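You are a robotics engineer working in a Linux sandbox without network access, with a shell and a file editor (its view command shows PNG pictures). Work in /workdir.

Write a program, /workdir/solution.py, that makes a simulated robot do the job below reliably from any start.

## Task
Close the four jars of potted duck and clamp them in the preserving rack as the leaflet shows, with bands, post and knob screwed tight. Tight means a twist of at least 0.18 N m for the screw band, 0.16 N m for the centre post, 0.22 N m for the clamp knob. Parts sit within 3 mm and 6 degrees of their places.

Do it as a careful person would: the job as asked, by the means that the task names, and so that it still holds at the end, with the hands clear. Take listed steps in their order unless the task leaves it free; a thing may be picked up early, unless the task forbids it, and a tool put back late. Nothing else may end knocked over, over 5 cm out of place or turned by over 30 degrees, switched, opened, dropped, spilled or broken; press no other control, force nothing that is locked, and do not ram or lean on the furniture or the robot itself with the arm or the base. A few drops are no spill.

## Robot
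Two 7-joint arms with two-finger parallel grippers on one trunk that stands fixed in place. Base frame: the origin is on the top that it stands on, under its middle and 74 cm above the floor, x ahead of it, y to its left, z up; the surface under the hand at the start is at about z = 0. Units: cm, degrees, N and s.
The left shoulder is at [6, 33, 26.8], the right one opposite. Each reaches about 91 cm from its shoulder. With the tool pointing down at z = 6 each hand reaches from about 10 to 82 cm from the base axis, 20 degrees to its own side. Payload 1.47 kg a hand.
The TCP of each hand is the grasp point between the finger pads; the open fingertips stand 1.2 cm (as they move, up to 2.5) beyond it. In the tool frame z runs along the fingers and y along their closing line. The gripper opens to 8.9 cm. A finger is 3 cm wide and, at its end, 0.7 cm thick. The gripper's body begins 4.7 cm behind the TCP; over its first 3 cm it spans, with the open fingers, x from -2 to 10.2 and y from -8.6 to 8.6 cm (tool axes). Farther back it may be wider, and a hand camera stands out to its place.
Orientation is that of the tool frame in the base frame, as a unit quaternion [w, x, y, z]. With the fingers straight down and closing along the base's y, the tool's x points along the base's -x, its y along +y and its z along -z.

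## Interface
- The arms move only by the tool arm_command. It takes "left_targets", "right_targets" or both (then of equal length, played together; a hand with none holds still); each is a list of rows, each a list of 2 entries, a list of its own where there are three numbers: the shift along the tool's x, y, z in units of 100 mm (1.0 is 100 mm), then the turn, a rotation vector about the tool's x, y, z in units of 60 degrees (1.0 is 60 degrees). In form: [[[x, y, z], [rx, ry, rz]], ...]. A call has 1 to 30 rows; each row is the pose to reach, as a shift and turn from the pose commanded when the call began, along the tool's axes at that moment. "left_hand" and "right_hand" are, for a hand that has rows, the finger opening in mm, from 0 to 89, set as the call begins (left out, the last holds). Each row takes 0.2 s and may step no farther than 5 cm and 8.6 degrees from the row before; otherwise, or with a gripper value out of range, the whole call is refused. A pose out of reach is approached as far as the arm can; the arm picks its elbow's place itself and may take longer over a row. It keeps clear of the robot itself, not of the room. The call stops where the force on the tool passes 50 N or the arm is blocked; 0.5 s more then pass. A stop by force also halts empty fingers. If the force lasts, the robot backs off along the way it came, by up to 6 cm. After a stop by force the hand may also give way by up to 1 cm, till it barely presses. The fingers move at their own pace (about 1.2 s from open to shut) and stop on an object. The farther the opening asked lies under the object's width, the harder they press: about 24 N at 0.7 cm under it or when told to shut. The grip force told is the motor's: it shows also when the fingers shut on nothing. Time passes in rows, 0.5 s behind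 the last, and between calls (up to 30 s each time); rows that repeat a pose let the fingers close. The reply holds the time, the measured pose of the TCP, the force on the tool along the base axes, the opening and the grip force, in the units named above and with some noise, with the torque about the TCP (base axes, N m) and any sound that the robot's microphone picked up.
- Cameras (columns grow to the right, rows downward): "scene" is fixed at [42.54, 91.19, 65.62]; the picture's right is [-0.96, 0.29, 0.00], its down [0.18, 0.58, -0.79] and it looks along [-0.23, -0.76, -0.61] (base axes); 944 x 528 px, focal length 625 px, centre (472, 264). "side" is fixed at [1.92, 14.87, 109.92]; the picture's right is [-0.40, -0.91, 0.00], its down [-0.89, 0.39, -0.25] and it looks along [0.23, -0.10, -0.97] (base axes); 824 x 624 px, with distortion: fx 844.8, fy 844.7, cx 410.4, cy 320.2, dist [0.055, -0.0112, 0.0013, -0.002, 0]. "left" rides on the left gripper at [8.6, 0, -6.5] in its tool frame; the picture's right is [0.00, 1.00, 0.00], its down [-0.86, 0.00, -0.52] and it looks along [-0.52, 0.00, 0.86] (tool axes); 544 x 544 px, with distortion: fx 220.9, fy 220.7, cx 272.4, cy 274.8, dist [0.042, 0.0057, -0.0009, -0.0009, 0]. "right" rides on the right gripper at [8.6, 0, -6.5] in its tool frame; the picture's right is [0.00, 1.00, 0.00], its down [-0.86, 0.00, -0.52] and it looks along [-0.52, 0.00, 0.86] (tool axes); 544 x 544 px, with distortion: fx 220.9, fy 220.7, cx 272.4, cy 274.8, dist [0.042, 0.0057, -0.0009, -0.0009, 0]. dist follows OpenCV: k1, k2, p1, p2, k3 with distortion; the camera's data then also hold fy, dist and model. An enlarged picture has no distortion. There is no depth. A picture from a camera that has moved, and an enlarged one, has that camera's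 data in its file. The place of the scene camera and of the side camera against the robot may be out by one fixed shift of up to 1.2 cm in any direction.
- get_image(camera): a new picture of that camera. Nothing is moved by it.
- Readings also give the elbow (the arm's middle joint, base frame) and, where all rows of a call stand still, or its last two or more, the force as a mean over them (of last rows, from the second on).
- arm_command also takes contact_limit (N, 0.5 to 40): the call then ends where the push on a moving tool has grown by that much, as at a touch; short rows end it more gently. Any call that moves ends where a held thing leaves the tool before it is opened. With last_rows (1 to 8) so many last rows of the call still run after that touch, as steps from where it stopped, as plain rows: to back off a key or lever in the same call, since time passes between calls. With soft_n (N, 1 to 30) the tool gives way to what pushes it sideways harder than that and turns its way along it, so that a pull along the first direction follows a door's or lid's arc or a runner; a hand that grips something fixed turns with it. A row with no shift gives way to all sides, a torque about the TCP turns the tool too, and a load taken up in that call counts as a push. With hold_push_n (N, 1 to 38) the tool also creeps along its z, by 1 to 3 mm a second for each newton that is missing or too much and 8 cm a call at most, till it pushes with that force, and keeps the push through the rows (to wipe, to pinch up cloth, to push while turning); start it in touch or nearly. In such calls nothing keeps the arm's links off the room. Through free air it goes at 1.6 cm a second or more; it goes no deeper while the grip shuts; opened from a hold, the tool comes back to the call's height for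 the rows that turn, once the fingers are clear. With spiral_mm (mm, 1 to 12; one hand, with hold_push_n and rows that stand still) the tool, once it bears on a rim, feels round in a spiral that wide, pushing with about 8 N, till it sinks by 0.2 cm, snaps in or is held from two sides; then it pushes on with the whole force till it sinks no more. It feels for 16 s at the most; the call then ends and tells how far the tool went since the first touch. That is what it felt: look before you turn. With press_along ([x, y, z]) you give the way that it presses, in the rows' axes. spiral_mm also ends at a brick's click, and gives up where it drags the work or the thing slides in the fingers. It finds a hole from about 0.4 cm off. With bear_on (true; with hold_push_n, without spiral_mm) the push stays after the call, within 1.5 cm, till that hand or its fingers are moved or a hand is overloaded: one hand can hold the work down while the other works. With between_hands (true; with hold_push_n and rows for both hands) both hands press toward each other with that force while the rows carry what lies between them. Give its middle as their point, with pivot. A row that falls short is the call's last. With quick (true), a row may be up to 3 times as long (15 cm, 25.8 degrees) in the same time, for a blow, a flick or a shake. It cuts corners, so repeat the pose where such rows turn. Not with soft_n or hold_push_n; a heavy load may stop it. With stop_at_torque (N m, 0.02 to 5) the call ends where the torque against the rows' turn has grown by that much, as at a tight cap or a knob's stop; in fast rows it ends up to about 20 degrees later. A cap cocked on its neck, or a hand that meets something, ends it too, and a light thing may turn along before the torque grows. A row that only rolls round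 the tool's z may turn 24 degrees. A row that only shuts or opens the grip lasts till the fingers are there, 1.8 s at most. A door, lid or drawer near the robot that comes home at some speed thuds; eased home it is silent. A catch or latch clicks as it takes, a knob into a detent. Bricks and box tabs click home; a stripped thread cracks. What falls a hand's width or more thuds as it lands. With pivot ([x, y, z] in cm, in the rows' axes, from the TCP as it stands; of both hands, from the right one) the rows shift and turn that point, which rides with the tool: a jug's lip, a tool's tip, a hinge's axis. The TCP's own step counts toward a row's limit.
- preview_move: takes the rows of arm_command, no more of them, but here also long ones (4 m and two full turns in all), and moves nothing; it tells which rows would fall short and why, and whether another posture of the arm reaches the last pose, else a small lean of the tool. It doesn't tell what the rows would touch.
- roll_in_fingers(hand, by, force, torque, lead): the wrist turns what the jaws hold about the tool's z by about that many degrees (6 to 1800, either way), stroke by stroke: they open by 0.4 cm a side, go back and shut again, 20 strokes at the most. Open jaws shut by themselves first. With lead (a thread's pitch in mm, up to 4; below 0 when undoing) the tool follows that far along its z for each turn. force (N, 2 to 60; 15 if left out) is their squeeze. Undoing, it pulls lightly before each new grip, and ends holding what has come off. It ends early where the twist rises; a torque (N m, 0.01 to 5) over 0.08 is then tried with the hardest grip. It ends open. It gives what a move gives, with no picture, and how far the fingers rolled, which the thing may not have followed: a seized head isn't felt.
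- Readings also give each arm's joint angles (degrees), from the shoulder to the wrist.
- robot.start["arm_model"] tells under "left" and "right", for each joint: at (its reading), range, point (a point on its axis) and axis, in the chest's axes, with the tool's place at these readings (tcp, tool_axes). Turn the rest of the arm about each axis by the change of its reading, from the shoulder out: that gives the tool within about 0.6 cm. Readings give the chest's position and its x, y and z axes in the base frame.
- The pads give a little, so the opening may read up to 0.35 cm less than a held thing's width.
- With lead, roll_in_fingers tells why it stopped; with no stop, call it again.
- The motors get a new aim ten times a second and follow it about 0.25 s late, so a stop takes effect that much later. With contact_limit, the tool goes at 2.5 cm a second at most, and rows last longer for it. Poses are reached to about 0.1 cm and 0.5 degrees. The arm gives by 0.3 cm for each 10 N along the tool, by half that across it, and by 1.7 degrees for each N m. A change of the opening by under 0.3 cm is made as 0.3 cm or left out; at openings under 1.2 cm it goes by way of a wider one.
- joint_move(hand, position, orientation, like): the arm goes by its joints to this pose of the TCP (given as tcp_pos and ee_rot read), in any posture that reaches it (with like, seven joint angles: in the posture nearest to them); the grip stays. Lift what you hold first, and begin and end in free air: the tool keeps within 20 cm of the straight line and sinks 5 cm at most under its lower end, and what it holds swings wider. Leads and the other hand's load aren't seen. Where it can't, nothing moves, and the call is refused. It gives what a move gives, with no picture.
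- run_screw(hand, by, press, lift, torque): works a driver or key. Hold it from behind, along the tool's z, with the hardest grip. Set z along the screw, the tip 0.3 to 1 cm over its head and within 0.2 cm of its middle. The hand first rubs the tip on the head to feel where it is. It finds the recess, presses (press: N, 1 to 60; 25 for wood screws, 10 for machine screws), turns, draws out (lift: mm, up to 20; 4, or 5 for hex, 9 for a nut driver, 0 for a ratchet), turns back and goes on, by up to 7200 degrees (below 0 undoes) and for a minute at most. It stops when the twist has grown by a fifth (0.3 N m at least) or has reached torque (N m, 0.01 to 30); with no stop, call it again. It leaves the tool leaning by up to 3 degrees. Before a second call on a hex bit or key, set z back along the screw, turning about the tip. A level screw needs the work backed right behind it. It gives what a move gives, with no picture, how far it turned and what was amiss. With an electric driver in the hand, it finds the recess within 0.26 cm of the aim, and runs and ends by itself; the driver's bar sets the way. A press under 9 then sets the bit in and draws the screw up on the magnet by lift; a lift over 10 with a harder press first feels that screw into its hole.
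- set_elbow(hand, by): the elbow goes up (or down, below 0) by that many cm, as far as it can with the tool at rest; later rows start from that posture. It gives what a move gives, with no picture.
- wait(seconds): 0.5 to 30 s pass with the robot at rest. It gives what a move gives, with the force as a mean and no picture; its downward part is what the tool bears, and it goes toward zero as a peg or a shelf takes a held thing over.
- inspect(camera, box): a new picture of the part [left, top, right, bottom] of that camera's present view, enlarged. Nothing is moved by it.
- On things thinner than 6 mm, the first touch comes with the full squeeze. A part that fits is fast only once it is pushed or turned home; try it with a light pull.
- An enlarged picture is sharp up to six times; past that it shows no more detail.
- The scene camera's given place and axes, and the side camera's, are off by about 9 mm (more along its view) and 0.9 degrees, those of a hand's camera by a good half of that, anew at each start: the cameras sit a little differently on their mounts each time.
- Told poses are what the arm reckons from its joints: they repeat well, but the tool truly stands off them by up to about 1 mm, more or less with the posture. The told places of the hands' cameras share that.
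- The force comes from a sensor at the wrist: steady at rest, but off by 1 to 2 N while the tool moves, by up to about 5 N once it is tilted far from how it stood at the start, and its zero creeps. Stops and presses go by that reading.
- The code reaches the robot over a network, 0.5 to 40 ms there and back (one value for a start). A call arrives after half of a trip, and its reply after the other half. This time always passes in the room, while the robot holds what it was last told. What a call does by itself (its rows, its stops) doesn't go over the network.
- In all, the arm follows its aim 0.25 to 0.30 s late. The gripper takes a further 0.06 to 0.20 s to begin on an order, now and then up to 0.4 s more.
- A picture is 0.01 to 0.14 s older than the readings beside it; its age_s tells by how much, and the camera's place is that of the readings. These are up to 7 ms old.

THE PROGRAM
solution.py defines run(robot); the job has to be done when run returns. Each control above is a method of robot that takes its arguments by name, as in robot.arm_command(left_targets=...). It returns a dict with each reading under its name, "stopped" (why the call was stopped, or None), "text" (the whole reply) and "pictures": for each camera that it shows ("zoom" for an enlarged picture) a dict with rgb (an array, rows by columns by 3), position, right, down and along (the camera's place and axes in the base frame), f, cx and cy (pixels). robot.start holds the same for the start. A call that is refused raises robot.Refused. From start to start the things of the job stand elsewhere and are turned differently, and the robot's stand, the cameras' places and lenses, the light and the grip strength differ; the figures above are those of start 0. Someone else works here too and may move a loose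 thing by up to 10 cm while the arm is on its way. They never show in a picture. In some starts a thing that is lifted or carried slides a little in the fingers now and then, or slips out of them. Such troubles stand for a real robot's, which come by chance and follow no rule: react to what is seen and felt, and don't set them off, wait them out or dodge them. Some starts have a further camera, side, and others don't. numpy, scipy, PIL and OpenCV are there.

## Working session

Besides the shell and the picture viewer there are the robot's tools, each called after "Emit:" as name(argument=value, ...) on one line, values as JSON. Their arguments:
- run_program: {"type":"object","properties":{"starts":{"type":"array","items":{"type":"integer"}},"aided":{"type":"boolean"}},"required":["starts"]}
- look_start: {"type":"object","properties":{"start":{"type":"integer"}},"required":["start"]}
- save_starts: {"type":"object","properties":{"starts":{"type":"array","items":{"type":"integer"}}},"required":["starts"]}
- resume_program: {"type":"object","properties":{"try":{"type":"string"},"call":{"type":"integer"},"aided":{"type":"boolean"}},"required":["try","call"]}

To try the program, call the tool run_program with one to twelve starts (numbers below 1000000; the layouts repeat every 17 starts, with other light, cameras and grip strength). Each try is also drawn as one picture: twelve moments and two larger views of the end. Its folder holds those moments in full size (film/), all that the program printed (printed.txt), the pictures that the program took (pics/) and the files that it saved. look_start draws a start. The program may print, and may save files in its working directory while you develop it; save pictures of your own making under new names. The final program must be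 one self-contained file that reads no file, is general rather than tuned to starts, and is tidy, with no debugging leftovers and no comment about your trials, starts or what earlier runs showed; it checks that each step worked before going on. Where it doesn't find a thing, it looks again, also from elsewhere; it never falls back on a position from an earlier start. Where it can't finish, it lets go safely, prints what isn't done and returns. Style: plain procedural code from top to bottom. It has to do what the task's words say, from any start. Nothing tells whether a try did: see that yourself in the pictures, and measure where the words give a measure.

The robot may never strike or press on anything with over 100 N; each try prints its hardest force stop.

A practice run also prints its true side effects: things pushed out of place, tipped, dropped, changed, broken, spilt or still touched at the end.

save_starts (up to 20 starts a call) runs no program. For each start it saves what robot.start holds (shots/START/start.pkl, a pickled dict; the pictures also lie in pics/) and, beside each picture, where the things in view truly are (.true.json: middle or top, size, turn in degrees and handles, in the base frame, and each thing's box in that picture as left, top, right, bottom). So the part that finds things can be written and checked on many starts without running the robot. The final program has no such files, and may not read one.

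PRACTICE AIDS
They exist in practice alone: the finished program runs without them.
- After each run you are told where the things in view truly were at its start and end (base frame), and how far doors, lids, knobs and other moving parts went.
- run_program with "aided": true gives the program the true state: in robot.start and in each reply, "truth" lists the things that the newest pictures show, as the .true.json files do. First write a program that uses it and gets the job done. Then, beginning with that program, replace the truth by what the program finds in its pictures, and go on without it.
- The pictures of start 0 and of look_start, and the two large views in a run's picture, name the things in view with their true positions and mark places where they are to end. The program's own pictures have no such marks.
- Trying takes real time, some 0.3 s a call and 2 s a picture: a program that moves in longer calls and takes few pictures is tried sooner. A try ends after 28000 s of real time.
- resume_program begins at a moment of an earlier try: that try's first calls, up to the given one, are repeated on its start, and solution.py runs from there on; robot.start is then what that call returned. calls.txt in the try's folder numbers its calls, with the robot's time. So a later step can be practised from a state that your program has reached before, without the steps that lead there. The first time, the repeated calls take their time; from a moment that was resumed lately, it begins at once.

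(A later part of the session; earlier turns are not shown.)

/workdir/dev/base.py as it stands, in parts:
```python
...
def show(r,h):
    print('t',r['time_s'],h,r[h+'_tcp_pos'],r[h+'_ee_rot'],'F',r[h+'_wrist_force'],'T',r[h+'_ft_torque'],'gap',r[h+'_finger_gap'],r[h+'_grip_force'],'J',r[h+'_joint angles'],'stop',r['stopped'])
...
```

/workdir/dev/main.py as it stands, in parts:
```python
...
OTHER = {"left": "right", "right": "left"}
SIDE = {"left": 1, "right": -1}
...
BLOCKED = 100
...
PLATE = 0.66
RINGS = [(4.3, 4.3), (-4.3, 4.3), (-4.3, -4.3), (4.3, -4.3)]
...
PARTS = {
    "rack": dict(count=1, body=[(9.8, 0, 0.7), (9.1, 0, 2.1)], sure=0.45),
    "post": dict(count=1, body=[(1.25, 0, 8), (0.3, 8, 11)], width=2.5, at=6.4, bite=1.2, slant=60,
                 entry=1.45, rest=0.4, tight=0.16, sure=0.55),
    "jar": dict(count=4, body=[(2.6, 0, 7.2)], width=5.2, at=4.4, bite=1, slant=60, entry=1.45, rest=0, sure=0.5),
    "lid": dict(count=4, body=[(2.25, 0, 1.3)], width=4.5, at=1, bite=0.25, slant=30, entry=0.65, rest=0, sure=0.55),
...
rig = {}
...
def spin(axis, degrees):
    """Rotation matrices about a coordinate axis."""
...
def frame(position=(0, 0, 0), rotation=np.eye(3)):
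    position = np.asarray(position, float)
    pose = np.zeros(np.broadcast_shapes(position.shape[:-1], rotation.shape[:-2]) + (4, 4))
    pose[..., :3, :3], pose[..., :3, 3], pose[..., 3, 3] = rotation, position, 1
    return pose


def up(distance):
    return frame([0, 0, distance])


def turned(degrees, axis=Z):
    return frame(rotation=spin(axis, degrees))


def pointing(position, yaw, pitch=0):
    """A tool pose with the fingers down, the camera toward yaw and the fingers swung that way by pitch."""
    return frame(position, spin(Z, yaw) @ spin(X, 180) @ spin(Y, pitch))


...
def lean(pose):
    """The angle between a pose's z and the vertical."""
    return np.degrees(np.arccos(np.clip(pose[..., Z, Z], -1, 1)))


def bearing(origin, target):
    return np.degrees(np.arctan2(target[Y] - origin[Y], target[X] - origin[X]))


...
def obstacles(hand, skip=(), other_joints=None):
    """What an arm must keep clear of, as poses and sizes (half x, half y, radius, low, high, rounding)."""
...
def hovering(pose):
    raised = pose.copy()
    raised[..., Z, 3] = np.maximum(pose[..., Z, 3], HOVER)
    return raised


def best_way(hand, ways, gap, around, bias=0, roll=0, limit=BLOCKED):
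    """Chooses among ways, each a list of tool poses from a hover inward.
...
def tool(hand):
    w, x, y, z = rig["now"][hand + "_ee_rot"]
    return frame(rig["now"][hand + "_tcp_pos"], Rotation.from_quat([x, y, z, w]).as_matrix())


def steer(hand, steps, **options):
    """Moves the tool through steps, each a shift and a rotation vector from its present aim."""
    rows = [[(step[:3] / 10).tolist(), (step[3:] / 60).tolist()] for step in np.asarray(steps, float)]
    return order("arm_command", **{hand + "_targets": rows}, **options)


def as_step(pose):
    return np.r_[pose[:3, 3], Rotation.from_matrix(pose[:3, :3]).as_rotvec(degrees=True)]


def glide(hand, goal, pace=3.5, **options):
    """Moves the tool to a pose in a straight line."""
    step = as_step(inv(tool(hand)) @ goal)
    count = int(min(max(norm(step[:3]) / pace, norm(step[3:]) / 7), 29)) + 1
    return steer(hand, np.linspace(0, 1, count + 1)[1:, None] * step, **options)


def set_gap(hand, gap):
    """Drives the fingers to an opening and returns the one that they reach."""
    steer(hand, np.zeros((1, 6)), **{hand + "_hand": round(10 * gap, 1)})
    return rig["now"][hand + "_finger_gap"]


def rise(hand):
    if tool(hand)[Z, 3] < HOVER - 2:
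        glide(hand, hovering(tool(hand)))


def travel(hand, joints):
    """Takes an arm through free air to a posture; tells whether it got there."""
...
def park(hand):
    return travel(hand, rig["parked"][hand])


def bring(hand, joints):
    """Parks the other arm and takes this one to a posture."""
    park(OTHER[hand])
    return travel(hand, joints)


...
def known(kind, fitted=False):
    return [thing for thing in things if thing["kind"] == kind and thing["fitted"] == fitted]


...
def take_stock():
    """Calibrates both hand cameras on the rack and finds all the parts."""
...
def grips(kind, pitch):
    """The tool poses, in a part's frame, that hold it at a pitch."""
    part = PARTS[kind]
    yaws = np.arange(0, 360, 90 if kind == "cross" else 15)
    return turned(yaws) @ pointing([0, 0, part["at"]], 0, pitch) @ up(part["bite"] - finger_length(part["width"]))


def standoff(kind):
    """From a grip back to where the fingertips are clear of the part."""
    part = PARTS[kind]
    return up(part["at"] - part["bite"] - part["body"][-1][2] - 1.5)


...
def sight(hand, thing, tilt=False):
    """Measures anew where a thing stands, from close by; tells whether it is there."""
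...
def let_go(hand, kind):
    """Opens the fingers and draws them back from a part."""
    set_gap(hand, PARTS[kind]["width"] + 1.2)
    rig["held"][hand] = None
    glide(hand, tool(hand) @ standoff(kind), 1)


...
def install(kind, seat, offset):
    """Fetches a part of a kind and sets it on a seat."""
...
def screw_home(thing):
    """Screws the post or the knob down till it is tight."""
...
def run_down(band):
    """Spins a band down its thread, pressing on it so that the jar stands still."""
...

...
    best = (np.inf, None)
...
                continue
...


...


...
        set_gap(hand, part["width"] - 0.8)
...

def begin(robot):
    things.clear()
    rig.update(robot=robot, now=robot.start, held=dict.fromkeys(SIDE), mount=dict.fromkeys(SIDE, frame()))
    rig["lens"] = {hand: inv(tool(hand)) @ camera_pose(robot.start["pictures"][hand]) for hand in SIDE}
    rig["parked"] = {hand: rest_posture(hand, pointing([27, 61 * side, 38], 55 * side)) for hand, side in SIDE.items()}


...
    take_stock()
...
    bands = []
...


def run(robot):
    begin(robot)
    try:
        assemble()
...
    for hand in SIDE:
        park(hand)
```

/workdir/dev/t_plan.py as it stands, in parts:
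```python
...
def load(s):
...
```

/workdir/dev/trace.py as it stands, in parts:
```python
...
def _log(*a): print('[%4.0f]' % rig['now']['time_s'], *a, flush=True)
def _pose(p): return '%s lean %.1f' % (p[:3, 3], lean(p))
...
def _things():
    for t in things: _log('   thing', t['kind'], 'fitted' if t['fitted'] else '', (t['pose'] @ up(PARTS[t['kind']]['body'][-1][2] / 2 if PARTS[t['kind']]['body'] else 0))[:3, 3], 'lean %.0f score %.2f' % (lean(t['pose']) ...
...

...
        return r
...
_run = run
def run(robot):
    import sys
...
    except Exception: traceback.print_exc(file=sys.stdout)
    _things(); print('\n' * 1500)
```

```bash
cd /workdir && python3 - <<'EOF'
s=open('dev/main.py').read()
beg=s[s.index('def begin(robot):'):]
s=s[:s.index('def begin(robot):')]
s+='''def plan_tightening(rack, jar, band, stroke):
    """Chooses a hand that holds a jar from the side and a grip for the other hand on its band."""
    best = (np.inf, None)
    outward = bearing(rack["pose"][:3, 3], jar["pose"][:3, 3])
    for holder, twister in OTHER.items():
        beside = obstacles(holder, [jar])
        for heading in outward + 180 + np.arange(-70, 71, 10):
            hold = pointing((jar["pose"] @ up(3.7))[:3, 3], heading, 75) @ up(-1.2)
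            way = [hovering(hold @ up(-7)), hold @ up(-7), hold @ up(-3.5), hold]
            cost, _, holder_joints = best_way(holder, [way], 7.2, beside, limit=min(best[0], BLOCKED))
            if not holder_joints:
                continue
            start = frame(band["pose"][:3, 3], spin(Z, heading + stroke / 2))
            inner = start @ np.array([grips("band", pitch)[0] for pitch in (0, -15, -30)])
            outer = inner @ standoff("band")
            ways = np.stack([hovering(outer), outer, start @ turned(-stroke) @ inv(start) @ inner, inner], 1)
            more, index, twister_joints = best_way(twister, ways, 6.3, obstacles(twister, [jar, band], holder_joints[1]),
                                                   np.array([0, 2, 4]), stroke)
            if twister_joints and cost + more < best[0]:
                grip = inv(band["pose"]) @ inner[index]
                best = (cost + more, (holder, inv(band["pose"]) @ hold, holder_joints[0], grip, twister_joints[0]))
    return best[1]


def twist_felt(hand, thing):
    """The torque on a hand about a thing's upright axis, in N m."""
    lever = (tool(hand)[:3, 3] - thing["pose"][:3, 3]) / 100
    return (rig["now"][hand + "_ft_torque"] + np.cross(lever, rig["now"][hand + "_wrist_force"]))[Z]


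def twist_tight(hand, band, stroke):
    """Turns a band in small steps till the wrist feels that it is tight; tells whether it did."""
    part, start = PARTS["band"], tool(hand)
    step = as_step(inv(start) @ band["pose"] @ turned(-2) @ inv(band["pose"]) @ start)
    for _ in range(20):
        steer(hand, np.zeros((3, 6)))
        slack = twist_felt(hand, band)
        set_gap(hand, part["width"] - 0.8)
        for _ in range(stroke // 2):
            steer(hand, [step] * 4)
            if twist_felt(hand, band) - slack > 1.45 * part["tight"]:
                return True
        set_gap(hand, part["width"] + 1)
        glide(hand, start)
    return False


def tighten(rack, jar, band):
    """Tightens a band with one hand while the other holds its jar."""
    stroke = 30
    plan = plan_tightening(rack, jar, band, stroke)
    if plan is None:
        raise RuntimeError("a jar cannot be held to tighten its band")
    holder, hold, holder_joints, grip, twister_joints = plan
    twister = OTHER[holder]
    bring(holder, holder_joints)
    set_gap(holder, 7.2)
    glide(holder, band["pose"] @ hold @ up(-7), 1.5, contact_limit=8)
    sight(holder, band)
    glide(holder, band["pose"] @ hold @ up(-5), 1, contact_limit=8)
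    glide(holder, band["pose"] @ hold, 0.4, contact_limit=6)
    set_gap(holder, PARTS["jar"]["width"] - 0.8)
    travel(twister, twister_joints)
    set_gap(twister, PARTS["band"]["width"] + 1.2)
    for _ in range(2):
        sight(twister, band)
        glide(twister, band["pose"] @ grip @ standoff("band"), 1, contact_limit=6)
    glide(twister, band["pose"] @ grip, 0.3, contact_limit=5)
    tight = twist_tight(twister, band, stroke)
    let_go(twister, "band")
    park(twister)
    set_gap(holder, 7.2)
    glide(holder, tool(holder) @ up(-7), 1)
    rise(holder)
    if not tight:
        raise RuntimeError("a band does not come tight")


# ---------------------------------------------------------------- the job

'''+beg+'''

def assemble():
    take_stock()
    rack = known("rack")[0]
    post = install("post", rack, up(PLATE))
    screw_home(post)
    jars = [install("jar", rack, frame([x, y, PLATE])) for x, y in RINGS]
    lids = [install("lid", jar, up(6.56)) for jar in jars]
    bands = []
    for lid in lids:
        bands.append(install("band", lid, up(-0.51)))
        run_down(bands[-1])
    for jar, band in zip(jars, bands):
        tighten(rack, jar, band)
    cross = install("cross", post, up(8.14))
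    screw_home(install("knob", cross, up(1.8)))


def run(robot):
    begin(robot)
    try:
        assemble()
    except (RuntimeError, robot.Refused) as trouble:
        print("Not done:", trouble)
    for hand in SIDE:
        park(hand)
'''
open('dev/main.py','w').write(s)
t=open('dev/trace.py').read()
t+='''
def _wrap(name, show):
    f = globals()[name]
    def g(*a, **k):
        _log('>>', name, show(*a, **k)); r = f(*a, **k)
        _log('<<', name, r if isinstance(r, (bool, np.bool_)) else '')
        return r
    globals()[name] = g
_wrap('install', lambda kind, *a, **k: kind)
_wrap('pick_up', lambda hand, thing, grip, *a: '%s %s %s pitch %.0f' % (hand, thing['kind'], _pose(thing['pose']), 180 - lean(grip)))
_wrap('set_on', lambda hand, *a: hand)
_wrap('lower_onto', lambda hand, goal: '%s goal %s' % (hand, goal[:3, 3]))
_wrap('screw_home', lambda thing: thing['kind'])
_wrap('run_down', lambda *a: '')
_wrap('tighten', lambda *a: '')
_wrap('twist_tight', lambda hand, *a: hand)
_wrap('look_around', lambda hand, kinds: '%s %s' % (hand, kinds))
_run = run
def run(robot):
    import sys
    try: _run(robot)
    except Exception: traceback.print_exc(file=sys.stdout)
    _things(); print('\\n' * 1500)
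'''
open('dev/trace.py','w').write(t)
EOF
cat > build.sh <<'EOF'
#!/bin/sh
cd /workdir && cat dev/main.py dev/trace.py > solution.py && python3 -c "import ast;ast.parse(open('solution.py').read())" && echo built
EOF
chmod +x build.sh; ./build.sh
cat > dev/t_tight.py <<'EOF'
import sys; sys.path.insert(0,'dev')
from t_plan import *
for s in map(int,sys.argv[1:]):
    rack=load(s); out='start %d %s'%(s,rack['pose'][:2,3]); t0=time.time()
    known('post')[0].update(pose=rack['pose']@up(PLATE),fitted=True)
    js=known('jar');ls=known('lid');bs=known('band')
    for (x,y),j,l,b in zip(RINGS,js,ls,bs):
        j.update(pose=rack['pose']@frame([x,y,PLATE]),fitted=True); l.update(pose=j['pose']@up(6.56),fitted=True); b.update(pose=j['pose']@up(6.05),fitted=True)
    for j,b in zip(js,bs):
        p=plan_tightening(rack,j,b,30)
        if p is None: out+=' | NONE'; continue
        h=b['pose']@p[1]
        out+=' | %s from %.0f (out %.0f) p%.0f'%(p[0][0],bearing((0,0),-h[:3,2]),bearing(rack['pose'][:3,3],j['pose'][:3,3]),180-lean(p[3]))
    print(out,'%.0fs'%(time.time()-t0),flush=True)
EOF
(OMP_NUM_THREADS=1 timeout 250 python3 -u dev/t_tight.py 0 1 2 3 4 5 6 7 > v/p1.txt 2>&1 &) ; OMP_NUM_THREADS=1 timeout 250 python3 -u dev/t_tight.py 12 8 9 10 11 13 14 15 16 > v/p2.txt 2>&1; cat v/p1.txt v/p2.txt
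```

```text
built
start 0 [31.8 17. ] | r from -65 (out -35) p0 | l from 95 (out 55) p0 | l from 95 (out 145) p0 | r from -85 (out -125) p0 1s
start 1 [35.6 20.1] | r from -70 (out -40) p0 | l from 90 (out 50) p0 | l from 100 (out 140) p0 | r from -90 (out -130) p0 1s
start 2 [34.3  7.8] | r from -82 (out -42) p0 | l from 88 (out 48) p0 | r from 168 (out 138) p0 | l from -132 (out -132) p15 1s
start 3 [39.5 10.3] | r from -75 (out -45) p0 | l from 85 (out 45) p0 | r from 175 (out 135) p0 | l from -135 (out -135) p0 1s
start 4 [35.2 15.9] | r from -72 (out -52) p0 | l from 78 (out 38) p0 | l from 98 (out 128) p0 | r from 168 (out -142) p0 1s
start 5 [36.5 22.2] | r from -68 (out -38) p0 | l from 92 (out 52) p0 | l from 102 (out 142) p0 | r from -88 (out -128) p0 1s
start 6 [33.8 10.2] | r from -80 (out -40) p0 | l from 90 (out 50) p0 | r from 170 (out 140) p0 | r from -90 (out -130) p0 1s
start 7 [40.2 23.7] | l from -123 (out -133) p0 | r from -73 (out -43) p0 | l from 87 (out 47) p15 | l from 107 (out 137) p0 1s
start 12 [31. 36.] | r from -64 (out -44) p0 | l from 86 (out 46) p30 | l from 116 (out 136) p30 | l from -94 (out -134) p0 1s
start 8 [33.6 10.7] | r from -96 (out -46) p0 | l from 94 (out 44) p0 | r from 174 (out 134) p0 | r from -96 (out -136) p0 1s
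start 9 [36.7  6.4] | r from -67 (out -47) p0 | l from 83 (out 43) p0 | l from 93 (out 133) p0 | l from -127 (out -137) p15 1s
start 10 [35.4 12.8] | l from 97 (out 127) p0 | r from -93 (out -143) p0 | r from -93 (out -53) p0 | l from 77 (out 37) p0 1s
start 11 [33.4 10.7] | r from -81 (out -51) p0 | l from 89 (out 39) p0 | l from 89 (out 129) p0 | r from -91 (out -141) p0 1s
start 13 [34.2 13.5] | r from -71 (out -51) p0 | l from 79 (out 39) p0 | l from 99 (out 129) p0 | r from -91 (out -141) p0 1s
start 14 [35.4 22.8] | l from 97 (out 57) p0 | l from 107 (out 147) p0 | r from -93 (out -123) p0 | r from -73 (out -33) p0 1s
start 15 [34.2 20.9] | r from -93 (out -53) p0 | l from 87 (out 37) p0 | l from 107 (out 127) p0 | r from 177 (out -143) p0 1s
start 16 [34.7 20.7] | r from -66 (out -46) p0 | l from 84 (out 44) p0 | l from 104 (out 134) p0 | r from -86 (out -136) p0 1s
```

Emit:
run_program(starts=[0,1])

```text
start 0: the program ran to its end; ended at 845 s after 336 calls; force stops 0; side effects: none; picture: runs/013_start0/film.png
truly, at the start (base frame, cm): preserving rack middle [31.8, 17.0, 1.0], turned -80.0 degrees; potted duck jar middle [19.6, 44.8, 4.5], turned -24.0 degrees; glass lid middle [15.9, -2.9, 0.8], turned -113.0 degrees; potted duck jar middle [23.8, 35.9, 4.5], turned 32.0 degrees; glass lid middle [1.3, -19.5, 0.7], turned 138.0 degrees; potted duck jar middle [35.7, 37.2, 4.5], turned 81.0 degrees; glass lid middle [21.2, -16.6, 1.6], turned -90.0 degrees; potted duck jar middle [20.3, 53.6, 4.5], turned 46.0 degrees; glass lid middle [13.0, -14.0, 0.7], turned 157.0 degrees; hold-down cross middle [38.8, -6.0, 1.8], turned -90.0 degrees; screw band middle [28.2, -1.0, 2.0], turned 90.0 degrees; screw band middle [28.2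, -8.8, 2.0], turned 90.0 degrees; screw band middle [28.9, -21.0, 2.0], turned -159.0 degrees; screw band middle [40.0, -29.0, 1.7], turned -127.0 degrees; centre post middle [35.4, 53.7, 6.4], turned 84.0 degrees; clamp knob middle [27.4, -29.3, 1.1], turned -120.0 degrees
truly, at the end (base frame, cm): preserving rack middle [31.8, 17.0, 1.0], turned -79.0 degrees; potted duck jar middle [36.9, 13.5, 4.3], turned -119.0 degrees; glass lid middle [26.8, 20.4, 7.9], turned 180.0 degrees; potted duck jar middle [26.7, 20.5, 4.3], turned -62.0 degrees; glass lid middle [1.3, -19.5, 0.7], turned 138.0 degrees; potted duck jar middle [35.2, 22.0, 4.3], turned 167.0 degrees; glass lid middle [35.2, 21.9, 7.9], turned 178.0 degrees; potted duck jar middle [28.4, 11.9, 4.3], turned -138.0 degrees; glass lid middle [28.4, 12.0, 7.9], turned 36.0 degrees; hold-down cross middle [38.8, -6.0, 1.8], turned -90.0 degrees; screw band middle [28.2, -1.0, 2.0], turned 90.0 degrees; screw band middle [28.2, -8.8, 2.0], turned 90.0 degrees; screw band middle [28.9, -21.0, 2.0], turned -159.0 degrees; screw band middle [40.0, -29.0, 1.7], turned -127.0 degrees; centre post middle [31.8, 17.0, 6.2], turned -97.0 degrees; clamp knob middle [27.4, -29.3, 1.1], turned -120.0 degrees
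aflet  [48.66 19.68  0.14] lean 3 score 0.88
[ 845]    thing cross  [38.89 -5.95  1.85] lean 0 score 0.98
[ 845]    thing knob  [ 27.58 -29.57   0.85] lean 5 score 0.93
[ 845]    thing band  [ 29.04 -21.1    1.8 ] lean 1 score 0.95
[ 845]    thing band  [28.28 -1.13  1.52] lean 1 score 0.95
[ 845]    thing band  [28.3  -9.    1.53] lean 1 score 0.91
[ 845]    thing band  [ 40.13 -28.78   1.87] lean 16 score 0.92
[ 845]    thing jar fitted [26.75 20.37  4.26] lean 0 score 0.86
[ 845]    thing jar fitted [35.2  22.02  4.26] lean 0 score 0.83
[ 845]    thing jar fitted [36.85 13.59  4.27] lean 0 score 0.86
[ 845]    thing jar fitted [28.42 11.95  4.26] lean 0 score 0.79
[ 845]    thing lid fitted [35.2  22.02  7.87] lean 0 score 0.86
[ 845]    thing lid fitted [28.42 11.95  7.87] lean 0 score 0.84
[ 845]    thing lid fitted [26.75 20.37  7.87] lean 0 score 0.77
[ 845]    thing lid  [  1.52 -19.42   0.85] lean 0 score 0.81
[ 845]    thing post fitted [31.75 16.92  6.17] lean 0 score 0.83

start 1: the program ran to its end; ended at 819 s after 353 calls; force stops 0; side effects: none; picture: runs/013_start1/film.png
truly, at the start (base frame, cm): preserving rack middle [35.6, 20.1, 1.0], turned -85.0 degrees; potted duck jar middle [30.6, 62.7, 4.1], turned 48.0 degrees; glass lid middle [17.2, -4.4, 0.7], turned -97.0 degrees; potted duck jar middle [23.4, 53.3, 4.5], turned -132.0 degrees; glass lid middle [31.6, -17.4, 1.6], turned -113.0 degrees; potted duck jar middle [22.2, 39.2, 4.5], turned -40.0 degrees; glass lid middle [14.0, 2.8, 0.7], turned -146.0 degrees; potted duck jar middle [30.7, 50.5, 4.5], turned 176.0 degrees; glass lid middle [6.6, -18.8, 0.7], turned 147.0 degrees; hold-down cross middle [44.3, -1.3, 1.8], turned -90.0 degrees; screw band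 middle [39.8, -24.0, 1.8], turned -152.0 degrees; screw band middle [33.7, -4.1, 2.0], turned 90.0 degrees; screw band middle [40.0, -13.8, 2.0], turned -93.0 degrees; screw band middle [50.3, -24.1, 1.6], turned 163.0 degrees; centre post middle [40.4, 55.7, 6.4], turned 82.0 degrees; clamp knob middle [48.0, -14.5, 2.0], turned 117.0 degrees
truly, at the end (base frame, cm): preserving rack middle [35.6, 20.2, 1.0], turned -85.0 degrees; potted duck jar middle [31.0, 24.2, 4.3], turned 69.0 degrees; glass lid middle [39.5, 25.0, 7.9], turned 74.0 degrees; potted duck jar middle [31.7, 15.6, 4.3], turned 8.0 degrees; glass lid middle [31.0, 24.2, 7.9], turned -77.0 degrees; potted duck jar middle [40.2, 16.4, 4.3], turned 10.0 degrees; glass lid middle [31.7, 15.7, 7.9], turned -97.0 degrees; potted duck jar middle [39.5, 24.9, 4.3], turned 46.0 degrees; glass lid middle [6.6, -18.8, 0.7], turned 147.0 degrees; hold-down cross middle [44.3, -1.3, 1.8], turned -90.0 degrees; screw band middle [39.8, -24.0, 1.8], turned -152.0 degrees; screw band middle [33.7, -4.1, 2.0], turned 90.0 degrees; screw band middle [40.0, -13.8, 2.0], turned -93.0 degrees; screw band middle [50.3, -24.1, 1.6], turned 163.0 degrees; centre post middle [35.6, 20.2, 6.2], turned -138.0 degrees; clamp knob middle [48.0, -14.5, 2.0], turned 117.0 degrees
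t  [53.1  22.42 -0.88] lean 2 score 0.84
[ 819]    thing cross  [44.2  -1.12  1.58] lean 0 score 0.96
[ 819]    thing knob  [ 48.05 -14.42   1.59] lean 1 score 0.91
[ 819]    thing band  [ 39.94 -13.59   1.89] lean 0 score 0.94
[ 819]    thing band  [33.62 -4.07  1.5 ] lean 0 score 0.92
[ 819]    thing band  [ 50.16 -23.54   1.82] lean 13 score 0.96
[ 819]    thing band  [ 39.71 -23.62   1.9 ] lean 18 score 0.94
[ 819]    thing jar fitted [39.43 25.09  4.25] lean 0 score 0.87
[ 819]    thing jar fitted [31.72 15.62  4.25] lean 0 score 0.86
[ 819]    thing jar fitted [40.23 16.35  4.25] lean 0 score 0.82
[ 819]    thing jar fitted [31.02 24.2   4.25] lean 0 score 0.80
[ 819]    thing lid fitted [31.02 24.2   7.86] lean 0 score 0.88
[ 819]    thing lid fitted [31.72 15.62  7.86] lean 0 score 0.83
[ 819]    thing lid fitted [39.43 25.09  7.86] lean 0 score 0.83
[ 819]    thing lid  [  6.69 -18.52   0.79] lean 1 score 0.83
[ 819]    thing post fitted [35.62 20.17  6.16] lean 0 score 0.82
```

```bash
cd /workdir && sed -i "s/print('\\\\n' \* 1500)/print('-' * 3000)/" dev/trace.py && tail -2 dev/trace.py && sed -n '/>> install post/,$p' runs/013_start0/printed.txt | cut -c1-230 | head -62
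```

```text
    except Exception: traceback.print_exc(file=sys.stdout)
    _things(); print('-' * 3000)
[ 149] >> install post
[ 149] >> pick_up left post [35.4  53.83  0.72] lean 0.4 pitch 0
[ 171] joint r  [26.99, -60.99, 38.0] q [-49, -24, -3, 115, -1, 89, 3] gap 8.88 F [0.3, -0.3, 0.2] Tz 0.01   
[ 174] joint l  [35.36, 53.91, 21.99] q [-26, -20, -9, 138, -3, 62, -138] gap 8.88 F [0.2, -0.2, 0.5] Tz -0.01   
[ 176] arm_c l {'left_hand': 41.0} [35.35, 53.92, 22.01] q [-26, -20, -9, 138, -3, 62, -138] gap 4.08 F [0.3, -0.2, 0.5] Tz -0.01   
[ 176]   fit#93 post [35.44 53.72  0.78] lean 0.4 score 0.73 delta [ 0.04 -0.12  0.06 -0.   -0.   -0.  ]
[ 180] arm_c l {'contact_limit': 6} [35.4, 53.8, 15.73] q [-26, -16, -10, 146, -3, 50, -138] gap 4.08 F [0.2, -0.2, 0.4] Tz 0.0   
[ 180]   fit#94 post [35.41 53.74  0.89] lean 0.1 score 0.78 delta [-0.03  0.03  0.11  0.39  0.12  0.  ]
[ 180]   fit#95 post [35.41 53.74  0.89] lean 0.1 score 0.78 delta [-0.03 -0.03  0.11 -0.05  0.06  0.  ]
[ 181] arm_c l {'contact_limit': 6} [35.52, 53.8, 15.9] q [-26, -16, -9, 145, -3, 51, -138] gap 4.08 F [0.1, -0.1, 0.3] Tz -0.01   
[ 186] arm_c l {'contact_limit': 5} [35.43, 53.77, 8.62] q [-25, -6, -11, 150, -2, 36, -139] gap 4.08 F [0.2, -0.1, 0.4] Tz -0.01   
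[ 188] arm_c l {'left_hand': 17.0} [35.43, 53.77, 8.61] q [-25, -6, -11, 150, -2, 36, -139] gap 2.48 F [0.0, 0.0, 0.4] Tz -0.01   
[ 190] arm_c l  [35.37, 53.73, 10.62] q [-25, -10, -10, 149, -2, 40, -138] gap 2.48 F [0.0, -0.6, -1.5] Tz -0.02   
[ 191] arm_c l  [35.35, 53.69, 21.99] q [-28, -21, -7, 139, -3, 62, -138] gap 2.48 F [0.1, 0.1, -0.9] Tz -0.01   
[ 191]   fit#96 post [35.32 53.7  14.26] lean 0.4 score 0.84 delta [ 0.02  0.04 -0.04  0.35 -0.04 -0.  ]
[ 191] << pick_up True
[ 191] >> set_on left
[ 198] joint l  [31.74, 16.95, 21.98] q [31, -33, 1, 148, 0, 65, 102] gap 2.48 F [0.4, 0.0, -1.1] Tz -0.01   
[ 198]   fit#97 post [31.76 16.87 14.28] lean 0.5 score 0.80 delta [ 0.06  0.06  0.03 -0.12 -0.57  0.  ]
[ 198]   fit#98 rack [31.77 16.97 -0.  ] lean 0.0 score 0.82 delta [ 0.05  0.05 -0.    0.   -0.    0.1 ]
[ 205] arm_c l {'contact_limit': 6} [31.71, 16.95, 11.35] q [30, -22, 2, 159, 0, 43, 103] gap 2.48 F [0.6, -0.1, -1.0] Tz -0.01   
[ 205]   fit#99 post [31.72 16.92  3.63] lean 0.2 score 0.81 delta [ 0.03 -0.04 -0.02 -0.04  0.14 -0.  ]
[ 205] >> lower_onto left goal [31.77 16.97  0.66]
[ 206] arm_c l {'contact_limit': 5} [31.74, 17.06, 10.25] q [30, -20, 2, 160, 0, 41, 103] gap 2.48 F [0.4, -0.4, -1.0] Tz -0.01   
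[ 207] arm_c l {'contact_limit': 5} [31.84, 16.91, 10.2] q [30, -20, 2, 160, 1, 40, 102] gap 2.48 F [0.7, -0.5, -0.9] Tz -0.01   
[ 211] arm_c l {'contact_limit': 4} [31.74, 17.0, 8.76] q [30, -18, 3, 161, 0, 37, 103] gap 2.44 F [0.2, -0.7, 0.5] Tz -0.08  STOP stopped in row 16 (left hand): the force on the tool changed by as much as was asked; the commanded
[ 211] << lower_onto True
[ 212] arm_c l {'left_hand': 37.0} [31.73, 17.0, 8.75] q [30, -18, 3, 161, 0, 37, 103] gap 3.67 F [0.1, -0.4, 0.4] Tz -0.01   
[ 214] arm_c l  [31.68, 17.01, 16.06] q [29, -29, 3, 155, 1, 53, 102] gap 3.67 F [0.0, -0.2, 0.1] Tz -0.02   
[ 214]   fit#100 post [31.8  16.96  1.06] lean 0.1 score 0.72 delta [-0.03  0.    0.   -0.13 -0.02 -0.  ]
[ 214]   fit#101 post [31.8  16.96  1.06] lean 0.1 score 0.72 delta [-0.03  0.    0.   -0.13 -0.02 -0.  ]
[ 214] << set_on True
[ 214] << install 
[ 214] >> screw_home post
[ 217] arm_c l  [31.66, 17.02, 22.02] q [29, -33, 3, 148, 1, 65, 102] gap 3.67 F [0.1, -0.5, -0.1] Tz -0.01   
[ 220] joint l  [27.0, 61.04, 37.95] q [-51, -24, -2, 115, -1, 89, 3] gap 3.67 F [0.5, -0.5, 0.1] Tz -0.01   
[ 222] joint r  [29.4, -21.92, 32.96] q [12, -44, 9, 136, 6, 88, -34] gap 8.88 F [0.4, -0.1, 0.2] Tz -0.01   
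[ 224] joint r  [31.81, 17.07, 21.93] q [61, 18, 2, 95, -1, 67, -98] gap 8.88 F [0.1, -0.4, -0.3] Tz 0.0   
[ 225] arm_c r {'right_hand': 41.0} [31.77, 17.06, 22.02] q [61, 18, 2, 95, -1, 67, -98] gap 4.04 F [0.2, -0.2, 0.1] Tz 0.0   
[ 225]   fit#102 post [31.76 16.94  1.05] lean 0.0 score 0.76 delta [ 0.01  0.03 -0.   -0.   -0.   -0.  ]
[ 229] arm_c r {'contact_limit': 6} [31.79, 16.9, 16.06] q [60, 21, 3, 101, -1, 58, -97] gap 4.04 F [0.2, -0.1, 0.3] Tz 0.0   
[ 229]   fit#103 post [31.74 16.93  1.05] lean 0.0 score 0.71 delta [ 0.02  0.01 -0.    0.   -0.   -0.  ]
[ 230] arm_c r {'contact_limit': 6} [31.78, 16.91, 16.07] q [60, 21, 2, 101, -1, 58, -97] gap 4.04 F [0.2, -0.2, 0.2] Tz 0.0   
[ 235] arm_c r {'contact_limit': 5} [31.73, 16.96, 8.65] q [60, 27, 3, 105, -2, 48, -97] gap 4.04 F [0.2, -0.2, 0.3] Tz 0.0   
[ 302] roll_ r {'by': 1800, 'force': 15, 'torque': 0.21600000000000003, 'lead': 1} [31.77, 16.85, 8.33] q [77, 28, -16, 106, 10, 47, 175] gap 3.76 F [0.1, -0.1, 0.0] Tz -0.01   fingers rolled: 1180.0 | strokes: 7
[ 338] roll_ r {'by': 1800, 'force': 15, 'torque': 0.21600000000000003, 'lead': 1} [31.79, 16.96, 8.4] q [50, 28, 15, 105, -9, 48, 32] gap 3.79 F [0.3, -0.2, 0.0] Tz -0.01  STOP the twist at the wrist rose to the torque asked for 
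[ 338] arm_c r {'right_hand': 37.0} [31.79, 16.96, 8.4] q [50, 28, 15, 105, -9, 48, 32] gap 3.79 F [0.3, -0.1, -0.1] Tz -0.01   
[ 341] arm_c r  [31.76, 16.96, 15.67] q [49, 22, 16, 101, -7, 57, 31] gap 3.79 F [0.2, -0.3, -0.1] Tz -0.01   
[ 341]   fit#104 post [31.75 16.92  0.67] lean 0.2 score 0.74 delta [-0.01  0.01  0.01  0.16 -0.13  0.  ]
[ 341]   fit#105 post [31.75 16.92  0.67] lean 0.2 score 0.74 delta [-0.01  0.01  0.01  0.16 -0.13  0.  ]
[ 341] << screw_home 
[ 341] >> install jar
[ 341] >> pick_up left jar [35.69 37.14  1.11] lean 0.1 pitch 0
[ 350] arm_c r  [31.74, 16.97, 22.07] q [49, 18, 17, 95, -6, 67, 30] gap 3.79 F [0.3, -0.4, 0.1] Tz -0.01   
[ 352] joint r  [29.33, -22.04, 33.01] q [8, -44, 13, 135, 6, 89, 26] gap 3.79 F [0.1, -0.1, 0.3] Tz -0.01   
[ 354] joint r  [26.98, -61.01, 37.94] q [-49, -24, -3, 115, -1, 89, 3] gap 3.79 F [0.2, -0.3, 0.2] Tz -0.01   
[ 356] joint l  [35.67, 37.12, 21.97] q [-9, -34, 1, 149, 0, 65, -38] gap 3.67 F [0.2, -0.5, 0.2] Tz -0.01   
[ 357] arm_c l {'left_hand': 68.0} [35.69, 37.13, 21.95] q [-9, -34, 1, 149, 0, 65, -38] gap 6.79 F [0.1, 0.2, -0.1] Tz -0.01   
[ 357]   fit#106 jar [35.72 37.2   0.93] lean 0.1 score 0.82 delta [ 0.03  0.06 -0.17 -0.    0.    0.  ]
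[ 362] arm_c l {'contact_limit': 6} [35.66, 37.16, 11.86] q [-8, -24, 0, 160, 0, 44, -38] gap 6.79 F [-0.3, 0.0, 0.1] Tz -0.01   
[ 362]   fit#107 jar [35.71 37.2   0.91] lean 0.1 score 0.83 delta [-0.01 -0.   -0.02 -0.08  0.13 -0.  ]
[ 362]   fit#108 jar [35.71 37.2   0.91] lean 0.1 score 0.83 delta [ 0.    0.   -0.02 -0.06 -0.01 -0.  ]
```

```bash
cd /workdir && for s in 0 1; do grep -v thing runs/013_start$s/printed.txt | grep . | tail -32 | cut -c1-230; echo; done
```

```text
[ 739] joint l  [15.14, -3.39, 25.03] q [36, -14, 43, 124, -3, 77, 59] gap 5.71 F [0.5, 0.1, -0.3] Tz 0.0   
[ 739] << pick_up False
[ 739] >> pick_up left lid [  1.52 -19.41   0.2 ] lean 0.4 pitch 10
[ 739] << pick_up False
[ 739] >> pick_up left lid [  1.52 -19.41   0.2 ] lean 0.4 pitch 20
[ 739] << pick_up False
[ 739] >> pick_up left lid [  1.52 -19.41   0.2 ] lean 0.4 pitch 10
[ 739] << pick_up False
[ 739] >> pick_up left lid [  1.52 -19.41   0.2 ] lean 0.4 pitch 20
[ 739] << pick_up False
[ 739] >> pick_up left lid [  1.52 -19.41   0.2 ] lean 0.4 pitch 10
[ 739] << pick_up False
[ 739] >> pick_up left lid [  1.52 -19.41   0.2 ] lean 0.4 pitch 10
[ 739] << pick_up False
[ 739] >> pick_up left lid [  1.52 -19.41   0.2 ] lean 0.4 pitch 10
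[ 795] joint l  [16.32, -11.01, 26.48] q [35, 2, 49, 109, -15, 79, -59] gap 5.71 F [0.3, 0.3, -0.4] Tz -0.02   
[ 795] << pick_up False
[ 795] >> pick_up left lid [  1.52 -19.41   0.2 ] lean 0.4 pitch 10
[ 795] << pick_up False
[ 795] >> pick_up left lid [  1.52 -19.41   0.2 ] lean 0.4 pitch 10
[ 795] << pick_up False
[ 795] >> pick_up left lid [  1.52 -19.41   0.2 ] lean 0.4 pitch 10
[ 795] << pick_up False
[ 795] >> pick_up left lid [  1.52 -19.41   0.2 ] lean 0.4 pitch 20
[ 795] << pick_up False
[ 795] >> pick_up left lid [  1.52 -19.41   0.2 ] lean 0.4 pitch 20
[ 795] << pick_up False
[ 795] >> pick_up left lid [  1.52 -19.41   0.2 ] lean 0.4 pitch 10
[ 795] << pick_up False
Not done: the lid could not be put in its place
[ 843] joint l  [21.59, 25.04, 35.18] q [6, -55, 17, 135, 2, 104, -28] gap 5.71 F [0.1, 0.5, 0.1] Tz -0.01   
[ 845] joint l  [26.92, 61.08, 37.93] q [-51, -23, -2, 115, 0, 89, 3] gap 5.71 F [0.1, 0.6, -0.3] Tz -0.01   

[ 730] joint r  [29.28, -22.64, 32.95] q [10, -45, 10, 136, 5, 88, -55] gap 5.72 F [-0.1, 0.6, -0.4] Tz 0.0   
[ 732] joint r  [26.96, -61.12, 37.97] q [-49, -24, -3, 115, -1, 89, 3] gap 5.69 F [0.1, 0.1, 0.3] Tz 0.0   
[ 734] joint l  [17.24, 21.32, 32.93] q [18, -68, 11, 145, 12, 101, -24] gap 5.72 F [0.5, 1.1, 0.5] Tz -0.01   
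[ 734] << pick_up False
[ 734] >> pick_up left lid [  6.69 -18.51   0.14] lean 0.6 pitch 10
[ 734] << pick_up False
[ 734] >> pick_up left lid [  6.69 -18.51   0.14] lean 0.6 pitch 10
[ 734] << pick_up False
[ 734] >> pick_up left lid [  6.69 -18.51   0.14] lean 0.6 pitch 10
[ 734] << pick_up False
[ 734] >> pick_up left lid [  6.69 -18.51   0.14] lean 0.6 pitch 10
[ 734] << pick_up False
[ 734] >> pick_up left lid [  6.69 -18.51   0.14] lean 0.6 pitch 10
[ 734] << pick_up False
[ 734] >> pick_up left lid [  6.69 -18.51   0.14] lean 0.6 pitch 10
[ 734] << pick_up False
[ 734] >> pick_up left lid [  6.69 -18.51   0.14] lean 0.6 pitch 10
[ 734] << pick_up False
[ 734] >> pick_up left lid [  6.69 -18.51   0.14] lean 0.6 pitch 10
[ 734] << pick_up False
[ 734] >> pick_up left lid [  6.69 -18.51   0.14] lean 0.6 pitch 10
[ 734] << pick_up False
[ 734] >> pick_up left lid [  6.69 -18.51   0.14] lean 0.6 pitch 10
[ 734] << pick_up False
[ 734] >> pick_up left lid [  6.69 -18.51   0.14] lean 0.6 pitch 10
[ 734] << pick_up False
[ 734] >> pick_up left lid [  6.69 -18.51   0.14] lean 0.6 pitch 10
[ 734] << pick_up False
[ 734] >> pick_up left lid [  6.69 -18.51   0.14] lean 0.6 pitch 10
[ 734] << pick_up False
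Not done: the lid could not be put in its place
[ 819] joint l  [27.07, 61.03, 37.98] q [-51, -24, -2, 115, -1, 89, 3] gap 5.72 F [0.9, 0.9, 0.5] Tz 0.01   
```

```bash
cd /workdir && for s in 0 1; do grep REFUSED runs/013_start$s/printed.txt | cut -c1-400 | sort -u -k4 | head -12; echo; done; grep -E "DIFF" runs/013_start?/printed.txt | cut -c1-200
```

```text
[ 795] REFUSED joint_move {'hand': 'left', 'position': [1.3, -18.7, 22.0], 'orientation': [0.06655391651759718, 0.606288767512835, 0.790796808564699, -0.05123391599149104], 'like': [19.6, 37.0, 91.3, 113.3, -47.2, 66.3, -127.0]} it found no way there; nothing moved
[ 795] REFUSED joint_move {'hand': 'left', 'position': [1.5, -18.7, 22.0], 'orientation': [0.058828390194957135, 0.7042619269890202, 0.7049358810014343, -0.06016446108387809], 'like': [17.0, 32.8, 90.0, 114.8, -40.9, 61.1, -146.5]} it found no way there; nothing moved
[ 739] REFUSED joint_move {'hand': 'left', 'position': [1.9, -18.8, 22.0], 'orientation': [-0.07480206917959877, -0.49870456319112016, 0.8625877283721001, -0.04050703594024975], 'like': [16.1, 26.0, 85.4, 115.0, -27.1, 56.1, -7.0]} it found no way there; nothing moved
[ 739] REFUSED joint_move {'hand': 'left', 'position': [2.5, -18.4, 22.0], 'orientation': [0.06339121752558921, 0.9097346089758224, 0.3777754891124193, -0.16015671886656355], 'like': [3.8, 30.9, 93.2, 122.3, -24.7, 46.1, 153.5]} it found no way there; nothing moved
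[ 795] REFUSED joint_move {'hand': 'left', 'position': [2.8, -18.7, 22.0], 'orientation': [0.04187993268829258, 0.9511175148211045, 0.2558107139056967, -0.16787621299519498], 'like': [9.2, 23.5, 84.9, 118.2, -8.3, 49.2, 126.5]} it found no way there; nothing moved

[ 734] REFUSED joint_move {'hand': 'left', 'position': [7.2, -18.1, 22.0], 'orientation': [0.028100405964366644, 0.9214984655878443, 0.37898884757472506, -0.08011490821231836], 'like': [50.4, 4.9, 36.3, 115.4, 5.8, 54.7, 128.0]} it found no way there; nothing moved
[ 734] REFUSED joint_move {'hand': 'left', 'position': [7.3, -18.2, 22.0], 'orientation': [-0.08440742083819194, -0.25547832299019463, 0.9629682735594002, -0.01727188199329326], 'like': [61.3, 6.4, 24.6, 112.6, 7.7, 58.1, -68.5]} it found no way there; nothing moved
[ 734] REFUSED joint_move {'hand': 'left', 'position': [7.3, -18.2, 22.0], 'orientation': [0.017271881993292788, 0.9629682735594002, 0.25547832299019463, -0.08440742083819207], 'like': [61.3, 6.4, 24.6, 112.6, 7.7, 58.1, 111.5]} it found no way there; nothing moved
[ 734] REFUSED joint_move {'hand': 'left', 'position': [7.4, -18.4, 22.0], 'orientation': [-0.08725569909136596, -0.12759649346732854, 0.9879614273851102, -0.0061478313326435935], 'like': [63.8, 8.5, 21.8, 109.4, 7.7, 61.7, -83.5]} it found no way there; nothing moved
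[ 734] REFUSED joint_move {'hand': 'left', 'position': [7.4, -18.4, 22.0], 'orientation': [0.00614783133264334, 0.9879614273851102, 0.12759649346732854, -0.0872556990913661], 'like': [63.8, 8.5, 21.8, 109.4, 7.7, 61.7, 96.5]} it found no way there; nothing moved
```

```bash
cd /workdir && sed -n '/>> install lid/,$p' runs/013_start0/printed.txt | cut -c1-200 | head -36; grep -A4 ">> lower_onto" runs/013_start1/printed.txt | grep -E "contact_limit': 4|spiral|goal" | cut -c1-200
```

```text
[ 560] >> install lid
[ 560] >> pick_up left lid [ 21.31 -16.71   0.72] lean 0.5 pitch 0
[ 574] arm_c l  [38.24, 11.9, 21.99] q [23, 0, 12, 116, -4, 83, -12] gap 6.4 F [0.3, 0.0, -0.4] Tz 0.01   
[ 576] joint l  [21.19, -16.66, 21.97] q [72, 9, 2, 107, 0, 63, 12] gap 6.43 F [0.0, 0.2, -0.6] Tz -0.02   
[ 578] arm_c l {'left_hand': 61.0} [21.31, -16.69, 21.98] q [72, 9, 2, 107, 0, 63, 12] gap 6.12 F [0.3, 0.4, -0.6] Tz -0.02   
[ 578]   fit#142 lid [ 21.27 -16.61   0.94] lean 0.5 score 0.85 delta [-0.04  0.1   0.22  0.   -0.   -0.  ]
[ 585] arm_c l {'contact_limit': 6} [21.18, -16.49, 6.06] q [73, 23, 0, 117, 0, 40, 12] gap 6.12 F [0.2, 0.5, -0.1] Tz -0.01   
[ 585]   fit#143 lid [ 21.24 -16.6    0.94] lean 0.2 score 0.70 delta [-0.03  0.02  0.01  0.45  0.04 -0.  ]
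[ 585]   fit#144 lid [ 21.24 -16.6    0.94] lean 0.2 score 0.70 delta [-0.03  0.01  0.01 -0.02 -0.18  0.  ]
[ 586] arm_c l {'contact_limit': 6} [21.23, -16.63, 6.08] q [73, 23, 0, 117, -1, 40, 12] gap 6.12 F [0.3, 0.2, -0.1] Tz -0.01   
[ 588] arm_c l {'contact_limit': 5} [21.23, -16.52, 4.01] q [72, 25, 0, 117, 0, 38, 12] gap 6.12 F [0.1, 0.6, 0.2] Tz -0.01   
[ 590] arm_c l {'left_hand': 37.0} [21.23, -16.52, 4.02] q [72, 25, 0, 117, 0, 38, 12] gap 4.39 F [0.2, 0.5, 0.4] Tz -0.01   
[ 592] arm_c l  [21.23, -16.51, 6.01] q [72, 23, 1, 117, 0, 40, 12] gap 4.39 F [0.2, 0.5, -0.7] Tz -0.03   
[ 593] arm_c l  [21.27, -16.52, 21.97] q [71, 10, 2, 107, 0, 64, 12] gap 4.39 F [0.2, 0.5, -0.6] Tz -0.01   
[ 593]   fit#145 lid [ 21.26 -16.56  18.89] lean 0.2 score 0.89 delta [-0.03  0.02  0.   -0.14  0.14 -0.  ]
[ 593] << pick_up True
[ 593] >> set_on left
[ 598] joint l  [35.27, 22.02, 21.97] q [21, -31, 0, 147, 0, 64, -133] gap 4.39 F [0.1, 0.4, -0.8] Tz -0.01   
[ 598]   fit#146 lid [35.31 22.03 18.82] lean 0.3 score 0.83 delta [ 0.06 -0.03 -0.07  0.09 -0.14  0.  ]
[ 598]   fit#147 jar [35.2  22.02  0.66] lean 0.0 score 0.83 delta [ 0.01  0.01  0.   -0.    0.   -0.  ]
[ 603] arm_c l {'contact_limit': 6} [35.09, 22.01, 12.51] q [21, -22, -1, 157, 0, 45, -134] gap 4.39 F [0.2, 0.4, -0.3] Tz -0.01   
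[ 603]   fit#148 lid [35.15 22.    9.39] lean 0.4 score 0.83 delta [ 0.02 -0.02  0.03 -0.13 -0.1  -0.  ]
[ 603] >> lower_onto left goal [35.2  22.02  7.22]
[ 605] arm_c l {'contact_limit': 5} [35.15, 22.04, 11.44] q [21, -20, 0, 158, -1, 43, -133] gap 4.39 F [0.3, 0.5, -0.1] Tz -0.01   
[ 606] arm_c l {'contact_limit': 5} [35.15, 22.03, 11.31] q [21, -20, 0, 158, -1, 43, -133] gap 4.39 F [0.3, 0.1, -0.5] Tz -0.01   
[ 609] arm_c l {'contact_limit': 4} [35.2, 21.98, 10.37] q [21, -19, -1, 158, 0, 40, -133] gap 4.39 F [0.0, 0.5, 2.7] Tz 0.0   
[ 609] << lower_onto True
[ 610] arm_c l {'left_hand': 57.0} [35.18, 21.96, 10.23] q [21, -18, -1, 159, 0, 40, -133] gap 5.71 F [0.5, 0.2, -0.4] Tz -0.01   
[ 611] arm_c l  [35.16, 21.98, 12.24] q [22, -22, -1, 157, 0, 44, -133] gap 5.71 F [0.4, 1.0, -0.1] Tz -0.01   
[ 611]   fit#149 lid [35.26 21.95  7.25] lean 0.3 score 0.87 delta [ 0.07  0.06  0.03 -0.23 -0.13  0.  ]
[ 611]   fit#150 lid [35.26 21.95  7.25] lean 0.2 score 0.87 delta [ 0.07  0.07  0.03 -0.2  -0.13  0.  ]
[ 611] << set_on True
[ 611] << install 
[ 611] >> install lid
[ 611] >> pick_up right lid [16.06 -2.85  0.29] lean 3.9 pitch 0
[ 628] arm_c l  [35.13, 21.98, 21.95] q [22, -31, -1, 147, 0, 64, -133] gap 5.71 F [0.3, 0.6, -0.5] Tz -0.02   
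[ 212] >> lower_onto left goal [35.52 20.29  0.65]
[ 218] arm_c l {'contact_limit': 4} [35.57, 20.16, 8.76] q [22, -14, 1, 158, 1, 36, 133] gap 2.48 F [1.2, 0.3, -3.1] Tz -0.01  STOP stopped in row 18 (left hand): the force on the tool changed by as m
[ 398] >> lower_onto left goal [39.39 24.97  0.65]
[ 405] arm_c l {'contact_limit': 4} [39.47, 25.0, 6.17] q [10, -5, 3, 155, 1, 30, -147] gap 5.15 F [-0.2, 0.6, -2.2] Tz 0.0  STOP stopped in row 22 (left hand): the force on the tool changed by as muc
[ 445] >> lower_onto left goal [30.86 24.26  0.64]
[ 453] arm_c l {'contact_limit': 4} [30.81, 24.19, 6.29] q [19, -22, 1, 170, 1, 32, 8] gap 5.15 F [0.2, 0.7, -1.6] Tz -0.01  STOP stopped in row 22 (left hand): the force on the tool changed by as muc
[ 494] >> lower_onto left goal [31.58 15.69  0.64]
[ 501] arm_c l {'contact_limit': 4} [31.6, 15.55, 6.31] q [31, -12, 4, 161, 2, 30, 113] gap 5.18 F [0.0, 0.3, -2.0] Tz -0.01  STOP stopped in row 22 (left hand): the force on the tool changed by as mu
[ 547] >> lower_onto right goal [40.23 16.35  0.65]
[ 553] arm_c r {'contact_limit': 4} [40.42, 16.31, 7.54] q [52, 37, 0, 91, 12, 56, 70] gap 5.18 F [0.3, 0.0, -2.0] Tz 0.0  STOP stopped in row 11 (right hand): the force on the tool changed by as much
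[ 555] arm_c r {'hold_push_n': 6, 'spiral_mm': 3, 'press_along': [0.17608836907082523, -0.006097865746988552, 0.9843554755835456]} [40.45, 16.19, 6.38] q [52, 38, 0, 91, 12, 54, 69] gap 5.18 F [-0.2, 
[ 607] >> lower_onto left goal [39.43 25.09  7.21]
[ 612] arm_c l {'contact_limit': 4} [39.5, 24.98, 10.32] q [15, -12, -2, 153, 0, 38, 34] gap 4.43 F [0.8, 0.9, 1.3] Tz -0.01  STOP stopped in row 13 (left hand): the force on the tool changed by as mu
[ 661] >> lower_onto right goal [31.02 24.2   7.21]
[ 667] arm_c r {'contact_limit': 4} [31.01, 24.19, 10.41] q [66, 37, 0, 85, 0, 58, 91] gap 4.43 F [-0.3, -0.2, 0.1] Tz 0.0  STOP stopped in row 14 (right hand): the force on the tool changed by as muc
[ 711] >> lower_onto right goal [31.72 15.62  7.21]
[ 717] arm_c r {'contact_limit': 4} [31.7, 15.63, 10.26] q [58, 24, 5, 108, -3, 49, -135] gap 4.39 F [-0.1, -0.2, 0.4] Tz 0.01  STOP stopped in row 13 (right hand): the force on the tool changed by as
```

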